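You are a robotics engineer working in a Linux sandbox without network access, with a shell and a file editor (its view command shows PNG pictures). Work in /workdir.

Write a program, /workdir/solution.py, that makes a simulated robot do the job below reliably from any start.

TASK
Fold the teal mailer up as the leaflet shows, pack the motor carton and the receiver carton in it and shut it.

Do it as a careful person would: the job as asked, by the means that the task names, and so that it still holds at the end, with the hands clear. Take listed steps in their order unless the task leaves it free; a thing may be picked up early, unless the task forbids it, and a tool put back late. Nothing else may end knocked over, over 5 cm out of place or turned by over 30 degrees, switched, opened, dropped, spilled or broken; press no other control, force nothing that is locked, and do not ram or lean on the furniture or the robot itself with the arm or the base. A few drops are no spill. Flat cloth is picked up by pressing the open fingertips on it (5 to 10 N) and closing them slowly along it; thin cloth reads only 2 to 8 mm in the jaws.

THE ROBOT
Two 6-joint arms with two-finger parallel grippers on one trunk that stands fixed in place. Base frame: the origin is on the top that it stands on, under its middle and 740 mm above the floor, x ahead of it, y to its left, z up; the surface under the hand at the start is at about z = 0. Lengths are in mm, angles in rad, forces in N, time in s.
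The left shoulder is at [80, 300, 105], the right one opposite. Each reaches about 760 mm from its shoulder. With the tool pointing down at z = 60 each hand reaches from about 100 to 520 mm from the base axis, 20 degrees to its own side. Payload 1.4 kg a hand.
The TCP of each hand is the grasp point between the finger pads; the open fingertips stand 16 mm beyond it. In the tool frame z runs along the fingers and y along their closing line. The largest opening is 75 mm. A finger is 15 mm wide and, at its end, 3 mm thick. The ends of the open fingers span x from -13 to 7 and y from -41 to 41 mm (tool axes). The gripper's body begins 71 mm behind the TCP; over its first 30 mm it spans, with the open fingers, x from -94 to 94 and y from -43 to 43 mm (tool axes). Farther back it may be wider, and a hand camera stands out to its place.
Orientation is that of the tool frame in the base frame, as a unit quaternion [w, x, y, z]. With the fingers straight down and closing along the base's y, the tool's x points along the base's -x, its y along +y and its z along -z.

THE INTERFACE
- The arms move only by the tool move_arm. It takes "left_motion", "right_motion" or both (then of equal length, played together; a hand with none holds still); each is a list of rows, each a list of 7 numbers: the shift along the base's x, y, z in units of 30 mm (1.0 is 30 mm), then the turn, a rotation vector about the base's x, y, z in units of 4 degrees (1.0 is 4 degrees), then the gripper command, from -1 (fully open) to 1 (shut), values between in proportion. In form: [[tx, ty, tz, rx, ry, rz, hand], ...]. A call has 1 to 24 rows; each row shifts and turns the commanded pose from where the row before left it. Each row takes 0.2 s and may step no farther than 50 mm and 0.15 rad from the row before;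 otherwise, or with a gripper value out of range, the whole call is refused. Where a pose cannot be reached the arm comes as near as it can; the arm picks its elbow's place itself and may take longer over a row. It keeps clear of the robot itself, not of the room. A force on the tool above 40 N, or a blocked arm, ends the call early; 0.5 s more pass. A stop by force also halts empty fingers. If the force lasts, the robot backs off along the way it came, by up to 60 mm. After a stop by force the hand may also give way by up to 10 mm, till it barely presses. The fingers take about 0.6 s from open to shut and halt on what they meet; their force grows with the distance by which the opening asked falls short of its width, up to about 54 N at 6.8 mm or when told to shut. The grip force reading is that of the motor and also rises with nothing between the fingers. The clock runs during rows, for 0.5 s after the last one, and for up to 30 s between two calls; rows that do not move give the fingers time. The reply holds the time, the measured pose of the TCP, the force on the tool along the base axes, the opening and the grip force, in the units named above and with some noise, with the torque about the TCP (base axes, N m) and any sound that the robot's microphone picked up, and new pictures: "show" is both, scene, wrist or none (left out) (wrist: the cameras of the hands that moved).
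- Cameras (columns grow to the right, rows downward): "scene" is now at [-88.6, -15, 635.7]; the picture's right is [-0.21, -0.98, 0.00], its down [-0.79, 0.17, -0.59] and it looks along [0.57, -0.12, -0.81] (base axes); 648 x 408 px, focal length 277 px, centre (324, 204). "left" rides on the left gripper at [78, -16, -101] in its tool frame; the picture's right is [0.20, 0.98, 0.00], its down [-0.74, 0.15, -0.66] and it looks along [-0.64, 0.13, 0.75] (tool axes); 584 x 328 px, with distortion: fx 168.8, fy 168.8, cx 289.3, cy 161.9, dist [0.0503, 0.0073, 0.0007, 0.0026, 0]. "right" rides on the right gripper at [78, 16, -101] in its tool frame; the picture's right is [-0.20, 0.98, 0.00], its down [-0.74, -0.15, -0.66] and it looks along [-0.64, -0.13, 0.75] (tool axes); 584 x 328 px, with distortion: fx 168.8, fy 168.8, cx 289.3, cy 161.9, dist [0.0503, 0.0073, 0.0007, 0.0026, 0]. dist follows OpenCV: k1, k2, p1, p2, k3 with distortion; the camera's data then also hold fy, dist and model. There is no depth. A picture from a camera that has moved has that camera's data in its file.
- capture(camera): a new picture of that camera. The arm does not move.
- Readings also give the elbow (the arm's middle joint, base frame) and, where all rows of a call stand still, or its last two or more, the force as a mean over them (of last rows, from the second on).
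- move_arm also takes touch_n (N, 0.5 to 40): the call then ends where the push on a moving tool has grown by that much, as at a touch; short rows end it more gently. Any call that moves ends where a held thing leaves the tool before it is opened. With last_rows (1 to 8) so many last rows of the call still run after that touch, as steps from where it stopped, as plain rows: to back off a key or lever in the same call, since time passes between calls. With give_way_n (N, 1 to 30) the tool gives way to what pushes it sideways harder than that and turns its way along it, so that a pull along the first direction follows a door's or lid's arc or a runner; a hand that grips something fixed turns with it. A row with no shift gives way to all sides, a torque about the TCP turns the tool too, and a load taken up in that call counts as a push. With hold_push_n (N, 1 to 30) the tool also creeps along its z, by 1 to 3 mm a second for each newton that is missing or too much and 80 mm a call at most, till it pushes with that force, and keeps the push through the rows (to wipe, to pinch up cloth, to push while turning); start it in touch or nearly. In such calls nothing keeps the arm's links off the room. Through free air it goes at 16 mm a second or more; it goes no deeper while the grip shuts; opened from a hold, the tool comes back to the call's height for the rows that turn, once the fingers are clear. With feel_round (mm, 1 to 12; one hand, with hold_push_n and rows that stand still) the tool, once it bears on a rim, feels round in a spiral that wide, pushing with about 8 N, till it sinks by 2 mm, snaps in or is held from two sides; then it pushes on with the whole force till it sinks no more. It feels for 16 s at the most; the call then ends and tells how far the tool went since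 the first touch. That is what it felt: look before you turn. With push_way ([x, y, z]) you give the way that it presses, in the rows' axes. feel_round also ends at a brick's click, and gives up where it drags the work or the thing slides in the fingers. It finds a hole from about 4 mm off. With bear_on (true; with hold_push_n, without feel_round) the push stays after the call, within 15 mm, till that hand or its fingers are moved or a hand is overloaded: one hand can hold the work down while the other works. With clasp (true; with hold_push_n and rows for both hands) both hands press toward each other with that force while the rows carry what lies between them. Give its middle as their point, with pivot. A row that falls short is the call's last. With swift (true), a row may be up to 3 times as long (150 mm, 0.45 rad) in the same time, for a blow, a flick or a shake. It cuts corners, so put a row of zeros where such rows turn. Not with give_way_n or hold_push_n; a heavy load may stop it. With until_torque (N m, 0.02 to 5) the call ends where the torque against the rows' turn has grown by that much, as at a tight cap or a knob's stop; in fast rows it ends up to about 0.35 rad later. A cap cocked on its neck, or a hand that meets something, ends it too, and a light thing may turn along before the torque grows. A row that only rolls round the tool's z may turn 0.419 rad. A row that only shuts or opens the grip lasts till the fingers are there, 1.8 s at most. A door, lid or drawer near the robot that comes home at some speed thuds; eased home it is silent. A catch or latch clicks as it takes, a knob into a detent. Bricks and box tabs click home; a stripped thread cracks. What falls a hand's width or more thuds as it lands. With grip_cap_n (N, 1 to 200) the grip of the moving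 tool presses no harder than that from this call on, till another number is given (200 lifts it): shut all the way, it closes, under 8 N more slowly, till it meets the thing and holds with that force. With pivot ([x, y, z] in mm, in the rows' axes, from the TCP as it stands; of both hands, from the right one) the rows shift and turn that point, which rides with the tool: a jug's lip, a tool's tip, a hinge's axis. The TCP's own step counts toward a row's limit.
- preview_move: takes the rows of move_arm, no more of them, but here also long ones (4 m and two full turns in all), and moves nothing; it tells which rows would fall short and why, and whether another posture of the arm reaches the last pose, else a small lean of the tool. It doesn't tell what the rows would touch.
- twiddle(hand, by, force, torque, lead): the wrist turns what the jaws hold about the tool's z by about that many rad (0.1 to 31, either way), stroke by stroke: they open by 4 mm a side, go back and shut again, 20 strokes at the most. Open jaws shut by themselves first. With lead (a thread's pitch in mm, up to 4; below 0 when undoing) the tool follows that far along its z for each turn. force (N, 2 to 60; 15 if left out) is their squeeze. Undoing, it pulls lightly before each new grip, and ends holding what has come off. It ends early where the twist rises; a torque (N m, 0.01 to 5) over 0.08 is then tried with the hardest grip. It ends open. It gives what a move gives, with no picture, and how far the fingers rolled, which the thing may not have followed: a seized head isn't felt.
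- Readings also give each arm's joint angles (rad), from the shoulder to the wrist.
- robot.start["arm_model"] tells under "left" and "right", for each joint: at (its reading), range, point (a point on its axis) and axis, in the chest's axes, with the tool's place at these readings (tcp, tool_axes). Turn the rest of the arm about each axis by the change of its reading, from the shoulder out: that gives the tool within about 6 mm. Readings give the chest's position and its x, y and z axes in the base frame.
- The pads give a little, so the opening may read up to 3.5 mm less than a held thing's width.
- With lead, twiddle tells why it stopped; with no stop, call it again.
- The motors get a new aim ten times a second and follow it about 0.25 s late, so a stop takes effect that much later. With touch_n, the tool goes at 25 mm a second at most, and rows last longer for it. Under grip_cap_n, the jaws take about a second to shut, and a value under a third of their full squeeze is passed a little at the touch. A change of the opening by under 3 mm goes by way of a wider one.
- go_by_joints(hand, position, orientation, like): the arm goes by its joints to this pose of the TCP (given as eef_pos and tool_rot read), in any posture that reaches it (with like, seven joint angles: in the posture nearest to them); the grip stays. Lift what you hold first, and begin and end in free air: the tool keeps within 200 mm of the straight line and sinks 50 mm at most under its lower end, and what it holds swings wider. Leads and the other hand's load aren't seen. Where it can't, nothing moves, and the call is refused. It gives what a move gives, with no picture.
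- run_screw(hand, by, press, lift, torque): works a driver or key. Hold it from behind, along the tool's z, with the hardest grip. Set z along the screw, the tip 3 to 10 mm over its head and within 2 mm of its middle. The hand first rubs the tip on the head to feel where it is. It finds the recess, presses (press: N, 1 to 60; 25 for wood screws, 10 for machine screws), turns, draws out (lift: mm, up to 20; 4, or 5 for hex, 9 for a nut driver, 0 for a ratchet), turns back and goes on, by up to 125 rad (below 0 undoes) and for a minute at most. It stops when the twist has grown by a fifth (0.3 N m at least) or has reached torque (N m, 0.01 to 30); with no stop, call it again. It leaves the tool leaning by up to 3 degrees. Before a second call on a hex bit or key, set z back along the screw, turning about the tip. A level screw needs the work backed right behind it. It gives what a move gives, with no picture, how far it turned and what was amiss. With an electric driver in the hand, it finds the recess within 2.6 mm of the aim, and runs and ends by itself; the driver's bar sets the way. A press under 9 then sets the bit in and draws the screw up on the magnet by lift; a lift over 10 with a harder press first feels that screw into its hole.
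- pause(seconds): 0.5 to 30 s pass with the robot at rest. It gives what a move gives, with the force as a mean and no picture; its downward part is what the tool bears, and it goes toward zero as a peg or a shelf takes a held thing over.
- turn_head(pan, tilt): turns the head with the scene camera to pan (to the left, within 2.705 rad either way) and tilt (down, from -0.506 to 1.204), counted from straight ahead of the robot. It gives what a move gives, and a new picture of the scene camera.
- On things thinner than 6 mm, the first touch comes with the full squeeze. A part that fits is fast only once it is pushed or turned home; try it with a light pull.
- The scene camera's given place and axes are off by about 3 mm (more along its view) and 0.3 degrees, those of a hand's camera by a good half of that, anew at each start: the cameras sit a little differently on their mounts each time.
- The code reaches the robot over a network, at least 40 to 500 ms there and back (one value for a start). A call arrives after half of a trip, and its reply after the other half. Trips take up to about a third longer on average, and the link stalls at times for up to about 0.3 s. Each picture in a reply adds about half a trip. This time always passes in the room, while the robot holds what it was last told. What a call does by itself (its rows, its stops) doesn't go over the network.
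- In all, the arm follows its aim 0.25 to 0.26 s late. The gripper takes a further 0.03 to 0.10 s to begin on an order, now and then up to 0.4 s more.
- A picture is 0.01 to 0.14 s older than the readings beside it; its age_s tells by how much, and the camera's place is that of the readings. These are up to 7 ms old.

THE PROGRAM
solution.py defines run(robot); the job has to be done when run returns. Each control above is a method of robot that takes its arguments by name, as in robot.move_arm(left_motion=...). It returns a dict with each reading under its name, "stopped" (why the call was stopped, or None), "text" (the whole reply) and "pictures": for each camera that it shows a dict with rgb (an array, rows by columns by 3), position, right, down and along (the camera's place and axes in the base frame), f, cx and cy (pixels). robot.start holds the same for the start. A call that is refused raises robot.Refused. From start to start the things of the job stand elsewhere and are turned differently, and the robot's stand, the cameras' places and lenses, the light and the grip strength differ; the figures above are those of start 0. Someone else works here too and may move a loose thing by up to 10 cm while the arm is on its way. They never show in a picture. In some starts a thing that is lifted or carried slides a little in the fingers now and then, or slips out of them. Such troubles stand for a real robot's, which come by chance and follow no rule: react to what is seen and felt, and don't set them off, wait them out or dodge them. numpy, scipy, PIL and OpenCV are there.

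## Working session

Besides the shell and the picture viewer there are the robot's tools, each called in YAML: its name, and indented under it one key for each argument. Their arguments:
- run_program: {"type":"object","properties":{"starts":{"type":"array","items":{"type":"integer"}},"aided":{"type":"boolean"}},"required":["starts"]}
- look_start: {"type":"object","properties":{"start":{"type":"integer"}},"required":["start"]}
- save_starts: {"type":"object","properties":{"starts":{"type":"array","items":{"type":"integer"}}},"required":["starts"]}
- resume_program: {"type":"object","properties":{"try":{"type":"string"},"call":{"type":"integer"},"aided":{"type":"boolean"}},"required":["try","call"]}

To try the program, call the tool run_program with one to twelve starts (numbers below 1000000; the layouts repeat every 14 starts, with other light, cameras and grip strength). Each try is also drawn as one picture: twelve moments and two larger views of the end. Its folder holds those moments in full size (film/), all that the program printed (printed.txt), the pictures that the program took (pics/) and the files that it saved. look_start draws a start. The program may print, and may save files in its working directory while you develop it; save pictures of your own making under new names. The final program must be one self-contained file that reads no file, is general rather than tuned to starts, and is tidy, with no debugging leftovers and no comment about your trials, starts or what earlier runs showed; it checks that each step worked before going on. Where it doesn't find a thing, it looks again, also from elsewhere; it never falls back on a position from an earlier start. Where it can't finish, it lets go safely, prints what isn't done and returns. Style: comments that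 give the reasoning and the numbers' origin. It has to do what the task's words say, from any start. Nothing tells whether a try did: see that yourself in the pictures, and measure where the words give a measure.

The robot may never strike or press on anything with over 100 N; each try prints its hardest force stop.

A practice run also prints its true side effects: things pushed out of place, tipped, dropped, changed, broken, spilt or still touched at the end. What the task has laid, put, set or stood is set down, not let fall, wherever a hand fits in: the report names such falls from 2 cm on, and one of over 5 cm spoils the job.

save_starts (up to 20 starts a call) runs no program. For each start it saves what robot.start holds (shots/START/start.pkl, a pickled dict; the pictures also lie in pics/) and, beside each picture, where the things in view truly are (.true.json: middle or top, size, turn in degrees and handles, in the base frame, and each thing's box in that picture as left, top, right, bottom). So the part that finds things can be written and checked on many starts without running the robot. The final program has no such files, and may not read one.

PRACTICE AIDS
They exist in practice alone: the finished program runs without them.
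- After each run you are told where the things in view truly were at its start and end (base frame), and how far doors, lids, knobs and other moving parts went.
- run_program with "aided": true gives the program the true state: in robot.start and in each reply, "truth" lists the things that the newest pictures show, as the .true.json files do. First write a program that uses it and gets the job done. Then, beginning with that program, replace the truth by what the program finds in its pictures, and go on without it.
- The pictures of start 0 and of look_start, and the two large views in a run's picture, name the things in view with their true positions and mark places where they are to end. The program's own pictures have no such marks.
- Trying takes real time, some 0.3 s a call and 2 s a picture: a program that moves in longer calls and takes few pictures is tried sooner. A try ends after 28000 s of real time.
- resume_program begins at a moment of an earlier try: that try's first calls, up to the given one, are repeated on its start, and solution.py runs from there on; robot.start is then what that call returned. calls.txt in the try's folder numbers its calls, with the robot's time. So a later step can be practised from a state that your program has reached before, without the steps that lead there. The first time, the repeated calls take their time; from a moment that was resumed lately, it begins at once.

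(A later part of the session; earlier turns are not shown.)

```bash
cd /workdir && cat src/c_eyes.py src/d_job.py src/e_cartons.py src/g_run.py; sed -n 228,256p src/f_fold.py
```

```text
CARTONS = {"motor": Carton("motor", (62, 44, 20)), "receiver": Carton("receiver", (70, 46, 17))}
# How far the cameras' mounts (mm, degrees) and the arms (see Arm.corrected) may be off.
ERRORS = {("scene", k): sd for k, sd in enumerate([3, 3, 7, 0.3, 0.3, 0.3])}
ERRORS.update({(h, k): sd for h in HANDS for k, sd in enumerate([1.7, 1.7, 2, 0.17, 0.17, 0.17])})
ERRORS.update({(h, "arm", k): sd for h in HANDS for k, sd in enumerate([0.6, 0.5, 0.8, 2.5, 2.5, 3, 2, 4, 2, 0.4, 1])})
# The angles that each kind of crease can rest at, in the order of how much of the blank it turns.
TRAVEL = {"back": (-12, 100), "lid": (-10, 10), "outer": (-3, 110), "front": (-5, 95), "tuck": (-20, 80),
          "wing": (-20, 105), "top": (-5, 100), "inner": (-5, 100), "ear": (-45, 120)}


class Eyes:
    """Keeps track of the mailer and finds the cartons."""

    def __init__(self, hands):
        self.hands, self.mailer = hands, Mailer()
        self.state = dict.fromkeys(["x", "y", "yaw", *self.mailer.panels, *ERRORS], 0.0)
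        self.travel = {name: span for kind, span in TRAVEL.items() for name in self.mailer.panels if name.endswith(kind)}
        self.locked = set()     # creases that can no longer turn

    def __getitem__(self, name):
        return self.state[name]

    def place(self):
        return np.array([self["x"], self["y"], wrap(self["yaw"])])

    def capture(self, camera, plan=False):
        reply = self.hands.take(self.hands.robot.capture(camera=camera))
        return View(camera, reply["pictures"][camera], self.hands, plan)

    def find_blank(self):
        """Looks for the flat blank all over the bench. Gives the view, or None."""
        view, state = self.capture("scene"), {**self.state, "x": 220, "y": -40}
        view.prepare(self.mailer, state, margin=12)
        state = search(view, self.mailer, state, range(0, 360, 6), 240)
        state, fits = polish([view], self.mailer, state, dict(x=50, y=50, yaw=20), (8, 5, 3, 3))
        if fits[0] < 90:
            return None
        self.state = state
        return view

    def calibrate(self, views):
        """Fits all errors to pictures of the flat blank. Tells whether both arms' pictures fit."""
        for view in views:
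            view.prepare(self.mailer, self.state)
        prior = {**self.state, **dict.fromkeys(ERRORS, 0.0)}
        state, fits = polish(views, self.mailer, self.state, {"x": 15, "y": 15, "yaw": 1.5, **ERRORS},
                                (30, 20, 14, 10, 6, 4, 3, 3), prior)
        if min(sum(n > 40 for n, view in zip(fits, views) if view.name == h) for h in HANDS) < 6:
            return False
        self.state = state
        for h in HANDS:
            self.hands.correct(h, arm_errors(state, h))
        return True

    def look(self, *hands):
        """Brings the mailer's state up to date from the scene camera and these hands' cameras."""
        self.follow([self.capture(camera) for camera in ("scene", *hands)])

    def follow(self, views):
        """An angle keeps its value unless another one explains clearly more of the pictures."""
        state, mailer = self.state, self.mailer
        creases = {name: span for name, span in self.travel.items() if name not in self.locked}
        for view in views:
            view.prepare(mailer, state)
        for turns, reach in ((range(-32, 33, 4), 130), (range(-4, 5, 2), 16)):
            state = search(views[0], mailer, state, turns, reach)
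            state = polish(views[:1], mailer, state, dict(x=5, y=5, yaw=3), (4, 3))[0]
            for name, span in creases.items():
                changed, gain = scan(views, mailer, state, [{}] + [{name: a} for a in range(*span, 5)])
                if gain > 200 * len(views):
                    state = changed
        state, fits = polish(views, mailer, state, {"x": 5, "y": 5, "yaw": 3, **dict.fromkeys(creases, 4)}, (6, 4, 3, 3))
        if sum(fits) < 35:
            raise Setback("the mailer is not in sight")
        self.state = {**state, **{name: np.clip(state[name], *span) for name, span in creases.items()}}

    def find_carton(self, name, camera):
        """The carton's state from a new picture, or None."""
        carton, view = CARTONS[name], self.capture(camera, plan=True)
        state = {**self.state, "z": 0}
        view.prepare(carton, state)
        # The floor's wood has the motor carton's colour; rows that show much of it are off the bench.
        floor = np.flatnonzero(view.coloured.sum(1) > 90)
        view.coloured[:floor.max(initial=-3) + 3] = 0
        _, _, stats, middles = cv2.connectedComponentsWithStats(view.coloured)
        centre, axes = view.pose
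        best = 0.45 * carton.size[0] * carton.size[1], None
        for area, middle in zip(stats[:, cv2.CC_STAT_AREA], middles):
            if 150 < area < 2000:
                ray = axes @ np.r_[(middle - view.middle) / view.f, 1]
                x, y, _ = centre + ray * (carton.size[2] / 2 - centre[2]) / ray[2]
                found = search(view, carton, {**state, "x": x, "y": y}, range(0, 180, 12), 20)
                found, fits = polish([view], carton, found, dict(x=10, y=10, yaw=15), (3, 2, 2))
                merit = view.agreement(carton, carton.corners(found))
                if merit > best[0] and fits[0] >= 18:
                    best = merit, found
        return best[1]

    def check_carton(self, name, state, h):
        """The carton's state as the hand's camera sees it, or None if it is not about there."""
        carton, view = CARTONS[name], self.capture(h)
        view.prepare(carton, state)
        found, fits = polish([view], carton, state, dict(x=8, y=8, yaw=8), (14, 8, 4, 3))
        return found if fits[0] >= 16 and view.agreement(carton, carton.corners(found)) > 500 else None

    def shows_inside(self, name, camera):
        """Whether a good part of the carton is seen through the tray's opening."""
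        view = self.capture(camera, plan=True)
        view.prepare(CARTONS[name], self.state)
        rim = np.array([Frame(self.place(), "left").point((u, v, 61)) for u, v in ((47, 75), (-47, 75), (-47, -75), (47, -75))])
        opening = cv2.fillConvexPoly(0 * view.coloured, view.pixels((rim - view.pose[0]) @ view.pose[1]).astype(np.int32), 1)
        return (opening & view.coloured).sum() > 150


# --------------------------------------------------------------------------- getting about

# Places of the mailer are (x, y, yaw). At HOME the lid points away from the robot.
HOME = (235, -20, 0)
WALL = 430              # y of the room's wall beside the left arm, at its nearest
# Postures, as (tip, (cam, roll, pitch)) in a Frame. Those for the calibration pictures are like
# those of the work and differ enough to tell the joints' offsets apart.
PARKED = ((-20, 235, 110), (150, 20, 10))
SURVEY = [((260, 80, 50), (120, 50, 10)), ((190, 90, 50), (180, 60, -10)), ((270, 80, 80), (160, 60, 40)),
          ((300, 210, 140), (110, -30, 50)), ((230, 170, 80), (80, -30, 50)), ((230, 140, 50), (90, 40, 30)),
          ((235, 90, 80), (70, -10, 20)), ((230, 210, 110), (120, -10, -10)), ((255, 100, 50), (160, 0, 30)),
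          ((255, 110, 50), (230, 20, 0))]
LOOKOUTS = [(215, 240), (215, 360), (390, 315), (330, 155)]


class Worker:
    """What all parts of the job share."""

    def __init__(self, robot):
        self.hands = Hands(robot)
        self.eyes = Eyes(self.hands)
        self.calibrated = False
        self.holding = None     # (hand, frame, angle) while a hand holds the front wall
        self.rolled = set()     # sides whose inner wall is no longer flat

    def until(self, what, done, attempt, tries=3):
        """Makes attempts, each told its number, until `done` says so."""
        for n in range(tries + 1):
            try:
                if done():
                    return
                if n < tries:
                    attempt(n)
            except Setback as trouble:
                print(f"{what}: {trouble}")
                self.withdraw()
                if self.calibrated:
                    self.look_round()
        raise GiveUp(what)

    def withdraw(self):
        """Lets go of whatever is held, a carton after lowering it, and backs both hands out."""
        H, self.holding = self.hands, None
        for h in HANDS:
            if np.linalg.norm(H.tip(h) - self.parked(h).tip) < 15 and H.width(h) < 5:
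                continue
            moves = []
            if H.width(h) > max(35, H.goal[h].width + 3):
                moves += [lambda: self.lower(h, H.goal[h].tip * [1, 1, 0] + 6 * UP)]
            moves += [lambda: H.go({h: Way(width=min(OPEN, H.width(h) + 14), force=(0, 0, 0))}, rest=2),
                      lambda: H.go({h: Way(H.goal[h].tip - 50 * H.goal[h].R[:, 2] + [5, 0, 0])}, step=15),
                      lambda: H.go({h: Way(np.maximum(H.goal[h].tip, [190, -999, 90]))}, step=15),
                      lambda: H.go({h: Way(H.goal[h].tip + [0, SIGN[h] * max(0, 170 - SIGN[h] * H.goal[h].tip[1]), 0])}, step=20),
                      lambda: H.go({h: self.route(h, self.parked(h))}, step=25)]
            for move in moves:
                try:
                    move()
                except Setback as trouble:
                    print(f"withdrawing the {h} hand: {trouble}")

    def lower(self, h, tip):
        """Goes down toward a place until what is held bears on something. Tells whether it got there."""
        H = self.hands
        while H.goal[h].tip[2] > tip[2] + 0.1 and H.tip(h)[2] < H.goal[h].tip[2] + 6:
            H.go({h: Way(np.r_[tip[:2], max(tip[2], H.goal[h].tip[2] - 14)])}, step=7)
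        H.go({h: Way(force=(0, 0, -3))}, rest=1)
        return H.tip(h)[2] < tip[2] + 6

    def frame(self, h, spin=0):
        return Frame(self.eyes.place() + [0, 0, spin], h)

    def look(self, expected=(), hands=HANDS):
        """Looks at the mailer. What the pictures cannot tell is taken to be as expected. A hand
        that holds the mailer is too near and too bent by its load to see it well."""
        self.eyes.state.update(expected)
        self.eyes.look(*[h for h in hands if not self.holding or h != self.holding[0]])

    def look_round(self):
        for n in range(len(LOOKOUTS)):
            try:
                return self.look()
            except Setback:
                self.look_out(n)
        raise GiveUp("finding the mailer")

    def look_out(self, n):
        """Takes the arms to one of several postures that hide and show different parts of the bench."""
        H, (x, y) = self.hands, LOOKOUTS[n % len(LOOKOUTS)]
        H.go({h: self.route(h, Frame((0, -25, 0), h).way((x, y, 125), (180, 10, 0), 0)) for h in HANDS}, rest=1)

    def parked(self, h):
        return Frame(HOME, h).way(*PARKED, 0)

    def park(self, *hands):
        self.hands.go({h: self.parked(h) for h in hands or HANDS}, rest=1)

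    def room(self, h, ways):
        """The least gap (mm) that the arm leaves to the post, its own column and the room's wall on
        these way points. A degree short of a joint's limit counts as 4 mm."""
        arm, q = self.hands.arm[h], self.hands.joints(h)
        post, least = np.vstack([points for points, _ in POST.values()]), np.inf
        for way in ways:
            q, miss = arm.solve(way.tip - TIP * way.R[:, 2], way.R, q)
            parts = body(arm, q, way.width)
            gaps = [4 * np.degrees(min((q - arm.limits[:, 0]).min(), (arm.limits[:, 1] - q).min())) - 10 * miss]
            for name, (points, radius) in parts.items():
                gaps += [WALL - points[:, 1].max() - radius, cdist(points, post).min() - radius - POST["post"][1]]
                if name not in ("column", "upper arm", "elbow", "forearm"):
                    gaps += [cdist(points, parts[own][0]).min() - radius - parts[own][1] for own in ("column", "upper arm")]
            least = min(least, *gaps)
        return least

    def route(self, h, way):
        """The straight way to a pose or else the narrowest swing on which the hand's camera passes
        the arm's foot. A wide swing goes beyond the bench's edge."""
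        H, tried = self.hands, []
        enough = min(20, self.room(h, [H.goal[h]]))
        for ways in [H.line_to(h, way)] + [H.arc_to(h, way, wide) for wide in (0, 205, 225, 245)]:
            tried.append((self.room(h, ways), len(tried), ways))
            if tried[-1][0] >= enough:
                break
        return max(tried)[2]

    def calibrate(self, attempt):
        """The joint readings are off by degrees. Both hands look at the flat blank from several
        postures, and all errors are fitted to those pictures and the scene's together."""
        H, eyes, views = self.hands, self.eyes, []
        if not eyes.find_blank():
            self.look_out(attempt + 2)
            if not eyes.find_blank():
                raise Setback("the mailer is not in sight")
        before = eyes.place()
        for place, pose in SURVEY:
            H.go({h: Frame((0, 0, 0), h).way(place, pose, 0) for h in HANDS}, rest=1, show="wrist")
            views += [View(h, H.reading["pictures"][h], H) for h in HANDS]
        self.park()
        views.append(eyes.find_blank())
        if not views[-1] or np.abs(wrap(eyes.place() - before)).max() > 2.5:
            raise Setback("the mailer has moved")
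        self.calibrated = eyes.calibrate(views)

    def wake(self):
        H = self.hands
        H.go({h: self.route(h, self.parked(h)) for h in HANDS})
        H.take(H.robot.turn_head(pan=0, tilt=1.2))
        self.until("calibrating the arms", lambda: self.calibrated, self.calibrate)


# --------------------------------------------------------------------------- the cartons

# Where each hand keeps a carton out of the way of the folding, with the bearing of its camera.
SHELF = {"left": ((250, 288), 230), "right": ((240, -385), 95)}
# In the tray a carton lies lengthwise from front to back, this far from the middle, which leaves a
# finger's room on either side. The hand leans back so that its wide side clears the upright lid.
BERTH = {"motor": -28, "receiver": 28}
PACKING_PITCH = 32


class Packer(Worker):
    def find(self, name):
        for n in range(len(LOOKOUTS) + 1):
            if n:
                self.look_out(n - 1)
            for camera in ("scene", "left" if name == "receiver" else "right") if n else ("scene",):
                carton = self.eyes.find_carton(name, camera)
                if carton:
                    return carton
        raise Setback(f"the {name} carton is not in sight")

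    def on_carton(self, place, cam, pitch, height, width):
        """The fingertips 6 mm above the middle of a carton's underside."""
        return Way([place[0], place[1], height + 6], attitude(cam, 0, pitch), width)

    def roomiest(self, h, place, cams, pitches, width):
        """Of these ways to come down on a place, the one with the most room: room, cam, pitch."""
        options = []
        for cam in cams:
            for pitch in pitches:
                above, low = (self.on_carton(place, cam, pitch, z, width) for z in (60, 0))
                room = self.room(h, self.hands.arc_to(h, above, 245) + [low])
                options.append((min(room, 50) - 0.05 * abs(pitch - 10), cam, pitch))
        return max(options)

    def slide_out(self, h, name, carton):
        """Where the open hand has no room, the shut fingertips press on the carton and slide it
        toward the open bench."""
        H, start = self.hands, np.array([carton["x"], carton["y"]])
        way = unit([240, 170 * SIGN[h]] - start)
        _, cam, pitch = self.roomiest(h, start, range(0, 360, 20), (-40, -25, -10, 0), 0)
        top = CARTONS[name].size[2]
        at = lambda d, z, force=(0, 0, 0): Way([*(start + d * way), top + z], attitude(cam, 0, pitch), 0, force)
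        H.go({h: self.route(h, at(0, 45))})
        H.go({h: [at(0, 8), at(0, 0, (0, 0, -5))]}, step=10, rest=1)
        H.go({h: [at(5, 0, (*(2 * way), -5)), at(120, 0, (*(2 * way), -5)), at(120, 0), at(120, 50)]}, step=10)

    def pick(self, h, name, carton, cam, pitch):
        """Grips a carton across its short side and lifts it just off the bench."""
        H, place = self.hands, (carton["x"], carton["y"])
        H.go({h: self.route(h, self.on_carton(place, cam, pitch, 50, OPEN))}, rest=1)
        seen = self.eyes.check_carton(name, carton, h)
        if not seen:
            raise Setback(f"the {name} carton has moved")
        place, cam = (seen["x"], seen["y"]), cam + wrap(seen["yaw"] - carton["yaw"])
        H.go({h: [self.on_carton(place, cam, pitch, z, OPEN) for z in (28, 0)]}, step=14, rest=1)
        if H.tip(h)[2] > 13:
            raise Setback(f"a finger has come down on the {name} carton")
        H.go({h: Way(width=CARTONS[name].size[1] - 7)}, rest=3)
        H.go({h: Way(H.goal[h].tip + 14 * UP)}, step=10)
        self.check_grip(h, name)

    def check_grip(self, h, name):
        if abs(self.hands.width(h) - CARTONS[name].size[1] + 1) > 3.5:
            raise Setback(f"the {name} carton is not in the grip")

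    def set_down(self, h, name, way):
        """Lowers the carton until it bears on what is under it, lets go and rises."""
        H = self.hands
        if not self.lower(h, way.tip):
            raise Setback(f"the {name} carton has come down on something")
        for gap in (2.5, 6):        # in two steps, or a finger would kick the other carton away
            H.go({h: Way(width=CARTONS[name].size[1] + gap, force=(0, 0, 0))}, rest=1)
        H.go({h: [Way(way.tip + 25 * UP), Way(way.tip + 65 * UP - 30 * way.R[:, 2])]}, step=20)

    def shelve(self, h, name, carton):
        """Moves a carton to where it is out of the way and easy to take."""
        H, place = self.hands, (carton["x"], carton["y"])
        room, cam, pitch = self.roomiest(h, place, carton["yaw"] + np.array([0, 180]), (0, 10, 20), OPEN)
        if room < 20 or np.hypot(*place) < 230 and place[0] < 140:
            self.slide_out(h, name, carton)
        else:
            self.pick(h, name, carton, cam, pitch)
            H.go({h: self.route(h, self.on_carton(*SHELF[h], pitch, 14, H.goal[h].width))}, step=22)
            self.check_grip(h, name)
            self.set_down(h, name, self.on_carton(*SHELF[h], pitch, 0, None))
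        H.go({h: self.route(h, self.parked(h))})

    def clear_bench(self):
        """The turning blank and the low hands need the bench from y = -300 to 230."""
        for name in CARTONS:
            carton = {}

            def aside():
                carton.update(self.find(name))
                return carton["y"] > 268 and carton["x"] > 180 or carton["y"] < -345

            self.until(f"moving the {name} carton aside", aside, lambda n: self.shelve(self.nearer(carton), name, carton), 5)
        self.hands.go({h: self.route(h, self.parked(h)) for h in HANDS})

    def nearer(self, carton):
        return "left" if carton["y"] > self.eyes["y"] else "right"

    def pack(self, name):
        H, carton = self.hands, self.find(name)
        h = self.nearer(carton)
        (shelf, cam), side = SHELF[h], SIGN[h]
        askew = wrap(2 * (carton["yaw"] - cam)) / 2
        if abs(askew) > 20 or np.hypot(carton["x"] - shelf[0], carton["y"] - shelf[1]) > 45:
            return self.shelve(h, name, carton)
        self.pick(h, name, carton, cam + askew, PACKING_PITCH)

        def at(u, v, z, pitch=PACKING_PITCH):
            twist = side * np.interp(abs(v), [100, 135], [0, 18])       # keeps the wide side off the lid's wing
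            return self.on_carton(self.frame("left").point((u, v, 0)), self.eyes["yaw"] + 180 + twist, pitch, z, H.goal[h].width)

        # The carton travels low and rises only beside the tray, whose walls are 64 mm high.
        H.go({h: H.line_to(h, at(-18, 138 * side, 14))}, step=22, rest=1)
        self.check_grip(h, name)
        self.look(hands=())
        H.go({h: [at(-14, 128 * side, 72), at(-10, 60 * side, 72), at(-4, BERTH[name], 72)]}, step=22, rest=1)
        self.check_grip(h, name)
        self.set_down(h, name, at(2, BERTH[name], CARD))
        H.go({h: at(-45, 100 * side, 90, 15)})
        self.park()
        self.look()

    def pack_all(self):
        for name in CARTONS:
            self.until(f"packing the {name} carton", lambda: self.eyes.shows_inside(name, "scene"), lambda n: self.pack(name), 6)


def run(robot):
    job = Folder(robot)
    steps = [("get ready", job.wake), ("clear the bench", job.clear_bench), ("fold the tray", job.fold_tray),
             ("pack the cartons", job.pack_all), ("shut the mailer", job.close_lid)]
    for n, (_, step) in enumerate(steps):
        try:
            step()
        except (GiveUp, robot.Refused) as trouble:
            job.withdraw()
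            print(f"Stopped at {trouble}. Not done: {', '.join(name for name, _ in steps[n:])}.")
            return
    print("The mailer is folded, packed and shut.")

        def at(a, R, force=0):
            # The push on the ear also turns the wall: forward at first, then backward.
            angles = dict(back_ear=a, back=back + force * np.interp(a, [0, 90, 150], [3, 0, -8]))
            return f.way(fold((71, 113.7, -4), **angles), R, 0, spin(**angles) @ [0, 0, force])

        R = leaning(195, 104, 56)
        H.go({h: [moved(at(-20, R), f.axes @ shift) for shift in ([20, 55, 40], [28, 25, 15], [28, 0, 0])]}, step=25)
        H.go({h: [at(a, R, 1.7 * (a > -10)) for a in np.linspace(-20, 118, 9)]}, step=10, rest=2)
        H.go({h: [at(a, R) for a in (95, 70, 45)] + [moved(at(35, R), f.axes @ [0, 60, 30])]}, step=14, rest=1)
        R = leaning(80, 116, 48)
        H.go({h: [moved(at(18, R), f.axes @ shift) for shift in ([-20, 75, 35], [-8, 28, 8], [0, 0, 0])]}, step=20, rest=1)
        H.go({h: [at(a, R, 1.7 * (a > 45)) for a in np.linspace(28, 172, 13)]}, step=12, rest=1)
        H.go({h: [at(a, R) for a in np.linspace(157, 80, 5)] + [moved(at(80, R), f.axes @ [-10, 45, 15])]}, step=20, rest=1)
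        self.look({f"{h} back ear": 90})

    def front_ear(self, h):
        self.hold_front(OTHER[h], STATION[h])
        H, f = self.hands, self.frame(h)

        def at(a, force=0):
            angles = dict(front_ear=a, front=self.eyes["front"])
            return f.way(fold((-82, 112.7, -4), **angles), leaning(92, 84, 46), 0, spin(**angles) @ [0, 0, force])

        H.go({h: [moved(at(0), f.axes @ [0, 45, 10]), moved(at(-50), f.axes @ [-5, 30, 10]), at(-50)]}, step=25)
        H.go({h: [at(a, 1.7 * (a > 0)) for a in np.linspace(-35, 158, 15)]}, step=12, rest=1)
        # Only from behind the wall does an ear that still stands out show against the bench.
        H.go({h: [at(a) for a in np.linspace(143, 70, 6)]
              + [moved(at(70), f.axes @ shift) for shift in ([0, 60, 30], [80, 85, 40])]}, step=20, rest=1)
```

```bash
cd /workdir && cat dev/b.sh dev/n1.py dev/n6.py dev/n7.py dev/lay.py dev/lg.sh dev/v.sh dev/devkit.py
```

```text
#!/bin/bash
cd /workdir/dev; cat ../src/[a-g]_*.py kit.py "$@" > /workdir/solution.py; python3 -m py_compile /workdir/solution.py; date
def run(robot):
    J=begin(robot,Folder); PEEK.update(('back_ear','right_back_wall','seat','set_down','lower','pack')); steps(J)
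def run(robot):
    J=begin(robot,Folder); PEEK.update(('lean_front','shut','set_down'))
    guarded(lambda:J.bring_to(LID_STATION)); steps(J,3)
def run(robot):
    J=begin(robot,Folder); PEEK.update(('lean_front','shut','raise_sprung_side')); L=layout(J.hands.robot); log('LAYOUT',L,J.hands.robot.truth['teal mailer'])
    done=set()
    if L in(4,9):
        old=J.seat
        def seat(h,clicks):
            if h=={4:'left',9:'right'}[L] and not done:
                done.add(1); log('SABOTAGE'); H,f=J.hands,J.frame(h); v=f.local(H.tip(h))[1]; PEEK.update(('side_wall','seat'))
                H.go({h:[Way(width=30,force=(0,0,0)),Way(width=30),f.way((SIDE_U-15,v+3,80),(180,6,SIDE_PITCH),30)]},step=20,rest=1)
                J.park(h); J.look({f"{h} {name}": 90 for name in ("outer", "top", "inner", "front ear", "back ear")})
            else: old(h,clicks)
        J.seat=seat
    if L in(3,10):
        old2=J.lean_front
        def lean():
            if not done:
                done.add(1); log('SABOTAGE'); J.let_go(); J.eyes.state['x']-={3:9,10:14}[L]
            else: old2()
        J.lean_front=lean
    steps(J)
LAY= {0: (169.0, -106.0, 96.0), 1: (231.0, -61.0, 87.0), 2: (168.0, -101.0, 112.0), 3: (175.0, -112.0, 53.0), 4: (282.0, -81.0, 55.0), 5: (183.0, -43.0, 79.0), 6: (261.0, -83.0, 99.0), 7: (168.0, -59.0, 61.0), 8: (206.0, -107.0, 95.0), 9: (197.0, -100.0, 127.0), 10: (226.0, -113.0, 106.0), 11: (190.0, -40.0, 84.0), 12: (149.0, -77.0, 98.0), 13: (195.0, -122.0, 102.0)}
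def layout(R):
    m=R.truth['teal mailer']; return min(LAY,key=lambda n:np.abs(np.array(LAY[n])-[*m['centre'][:2],m['yaw']]).sum())
#!/bin/bash
# lg.sh run start from-pattern [max]
sed -n "/$3/,\$p" /workdir/runs/$1_start$2/log.txt | grep -v '^  File\|^    [a-z~^]\|Traceback\|^ *[~^]\+$' | cut -c1-${W:-190} | head -${4:-60}
#!/bin/bash
cd /workdir/dev; f=$1; shift; cat ../src/[a-g]_*.py vkit.py $f > ../tmp/v_$f; python3 ../tmp/v_$f "$@"
import pickle, time, os
np.set_printoptions(precision=1,suppress=True,linewidth=200)
DQ6={'left':[0.9,-0.3,0.6,-1.9,1.2,4.2],'right':[0.1,-0.1,0.1,0,0.1,-0.55]}
LOG=[None]; VERB=[2]
def log(*a):
    if LOG[0] is None: LOG[0]=open('log.txt','w')
    print(*a,file=LOG[0],flush=True)
def short(n):
    n=n[12:]
    for a,b in(('left ','L'),('right ','R'),('inner wall','in'),('outer wall','out'),('wall top','top'),('front ear','fe'),('back ear','be'),('lid wing','wing'),('tuck flap','tuck'),(' wall',''),(' ','')): n=n.replace(a,b)
    return n
class DevHands(Hands):
    def __init__(s,robot,dq=None,resume=None):
        s.sim=type(robot).__name__=='Sim'; s.n=0; s.truth={}; s.hist=[]; s.place=np.zeros(3); s.extra={}
        if resume:
            am,hist=pickle.load(open(f'/workdir/runs/{resume[0]}/hist.pkl','rb')); robot.start['arm_model']=am
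            s.hist=[e for e in hist if e['n']<=resume[1]]; e=s.hist[-1]
            for k,v in e['r'].items(): robot.start.setdefault(k,v)
        Hands.__init__(s,robot); s.am=robot.start['arm_model']
        if dq:
            for h in HANDS: s.arm[h].offset=np.radians(dq[h]); s.goal[h]=Way(s.tip(h),s.pose(h)[1],OPEN,np.zeros(3))
        if resume:
            s.n=e['n']; s.command=dict(e['command']); s.heading=dict(e['heading']); s.goal={h:Way(*g) for h,g in e['goal'].items()}; s.truth=dict(e['truth']); s.extra=e.get('extra',{})
            for h in HANDS: s.arm[h].offset=e['offset'][h]
        s.note(robot.start)
    def note(s,r):
        for t in r.get('truth',[]): s.truth[t['name']]=dict(t,n=s.n)
        if s.sim: s.place=s.robot.place()[0]
        elif 'teal mailer' in s.truth: m=s.truth['teal mailer']; s.place=np.array([*m['centre'][:2],wrap(m['yaw']+90)])
    def take(s,r):
        s.n+=1; s.note(r); Hands.take(s,r); s.last=r
        if r.get('pictures'): pickle.dump(dict(r=r,truth=s.truth,n=s.n),open(f'look{s.n:03d}.pkl','wb'))
        if not s.sim:
            ex=[l for l in r['text'].split('\n') if l and not any(k in l.split(':')[0] for k in('left_','right_','chest','head pan','allow a turn','pictures','taken','truth','so far')) and not l.startswith('t:')]
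            if ex: log('  TEXT',ex)
        return r
    def keep(s):
        if s.sim: return
        if s.hist and s.hist[-1]['n']==s.n: s.hist.pop()
        s.hist.append(dict(n=s.n,command=dict(s.command),heading=dict(s.heading),goal={h:(g.tip,g.R,g.width,g.force) for h,g in s.goal.items()},truth=dict(s.truth),offset={h:s.arm[h].offset.copy() for h in HANDS},extra=pickle.loads(pickle.dumps(s.extra)),r={k:v for k,v in s.reading.items() if k not in('pictures','arm_model')}))
        pickle.dump((s.am,s.hist),open('hist.pkl','wb'))
    def out_of_reach(s,h,goal,miss,q):
        if getattr(s,'un',None)!=(s.n,h): log('  UNREACH',h,goal.tip,round(miss,1),np.round(q,2).tolist())
        s.un=(s.n,h)
        if miss>45: raise GiveUp('unreachable')
    def send(s,rows,options):
        for h in rows[0]:
            a=s.arm[h]; q=s.joints(h); ey=0; j3=0
            for r in rows:
                g=r[h][1]; q=a.solve(g.tip-TIP*g.R[:,2],g.R,q)[0]; ey=max(ey,a.chain(q)[2][2][1]); j3=max(j3,q[2])
            if ey>345 or j3>2.88: log('  ELBOW',h,round(ey),round(j3,2))
            if ey>358 and not s.sim: raise GiveUp('elbow')
        try: return Hands.send(s,rows,options)
        finally: s.keep()
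    def go(s,moves,step=35,rest=0,**o):
        ok=Hands.go(s,moves,step,rest,**o)
        if VERB[0]>1:
          for h in moves:
            f=Frame(s.place,h); t=s.tip(h)
            log(f"#{s.n} t{s.reading['t']:.1f}",h[0],f.local(t),'err',f.axes.T@(t-s.goal[h].tip),'F',f.axes.T@s.force(h),'w',s.width(h))
        if VERB[0]>1: s.report()
        return ok
    def angles(s):
        if s.sim: return s.robot.angles()
        return {short(n):t['now'] for n,t in sorted(s.truth.items()) if 'now' in t and n.startswith('teal') and t['n']==s.n}
    def report(s):
        tilt=s.robot.place()[1] if s.sim else s.truth['teal mailer']['tilt']
        x=''
        if s.sim: x='| '+' '.join(f'{k}:{v:.0f}' for k,v in s.robot.touch.items()); s.robot.touch={}
        A=s.angles(); old=s.__dict__.setdefault('old',{}); A={n:a for n,a in A.items() if abs(a-old.get(n,0))>1.5}; old.update(A); t=f"{s.place} tilt {tilt:.0f} "+' '.join(f'{n}={a:.0f}' for n,a in A.items())
        if t!=getattr(s,'said',0) or len(x)>2: log('    ',t,x)
        s.said=t
    def look(s,c='scene'):
        if not s.sim: s.take(s.robot.capture(camera=c)); s.keep(); s.report()
    def head(s,pan,tilt): s.take(s.robot.turn_head(pan=pan,tilt=tilt)); s.keep()
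```

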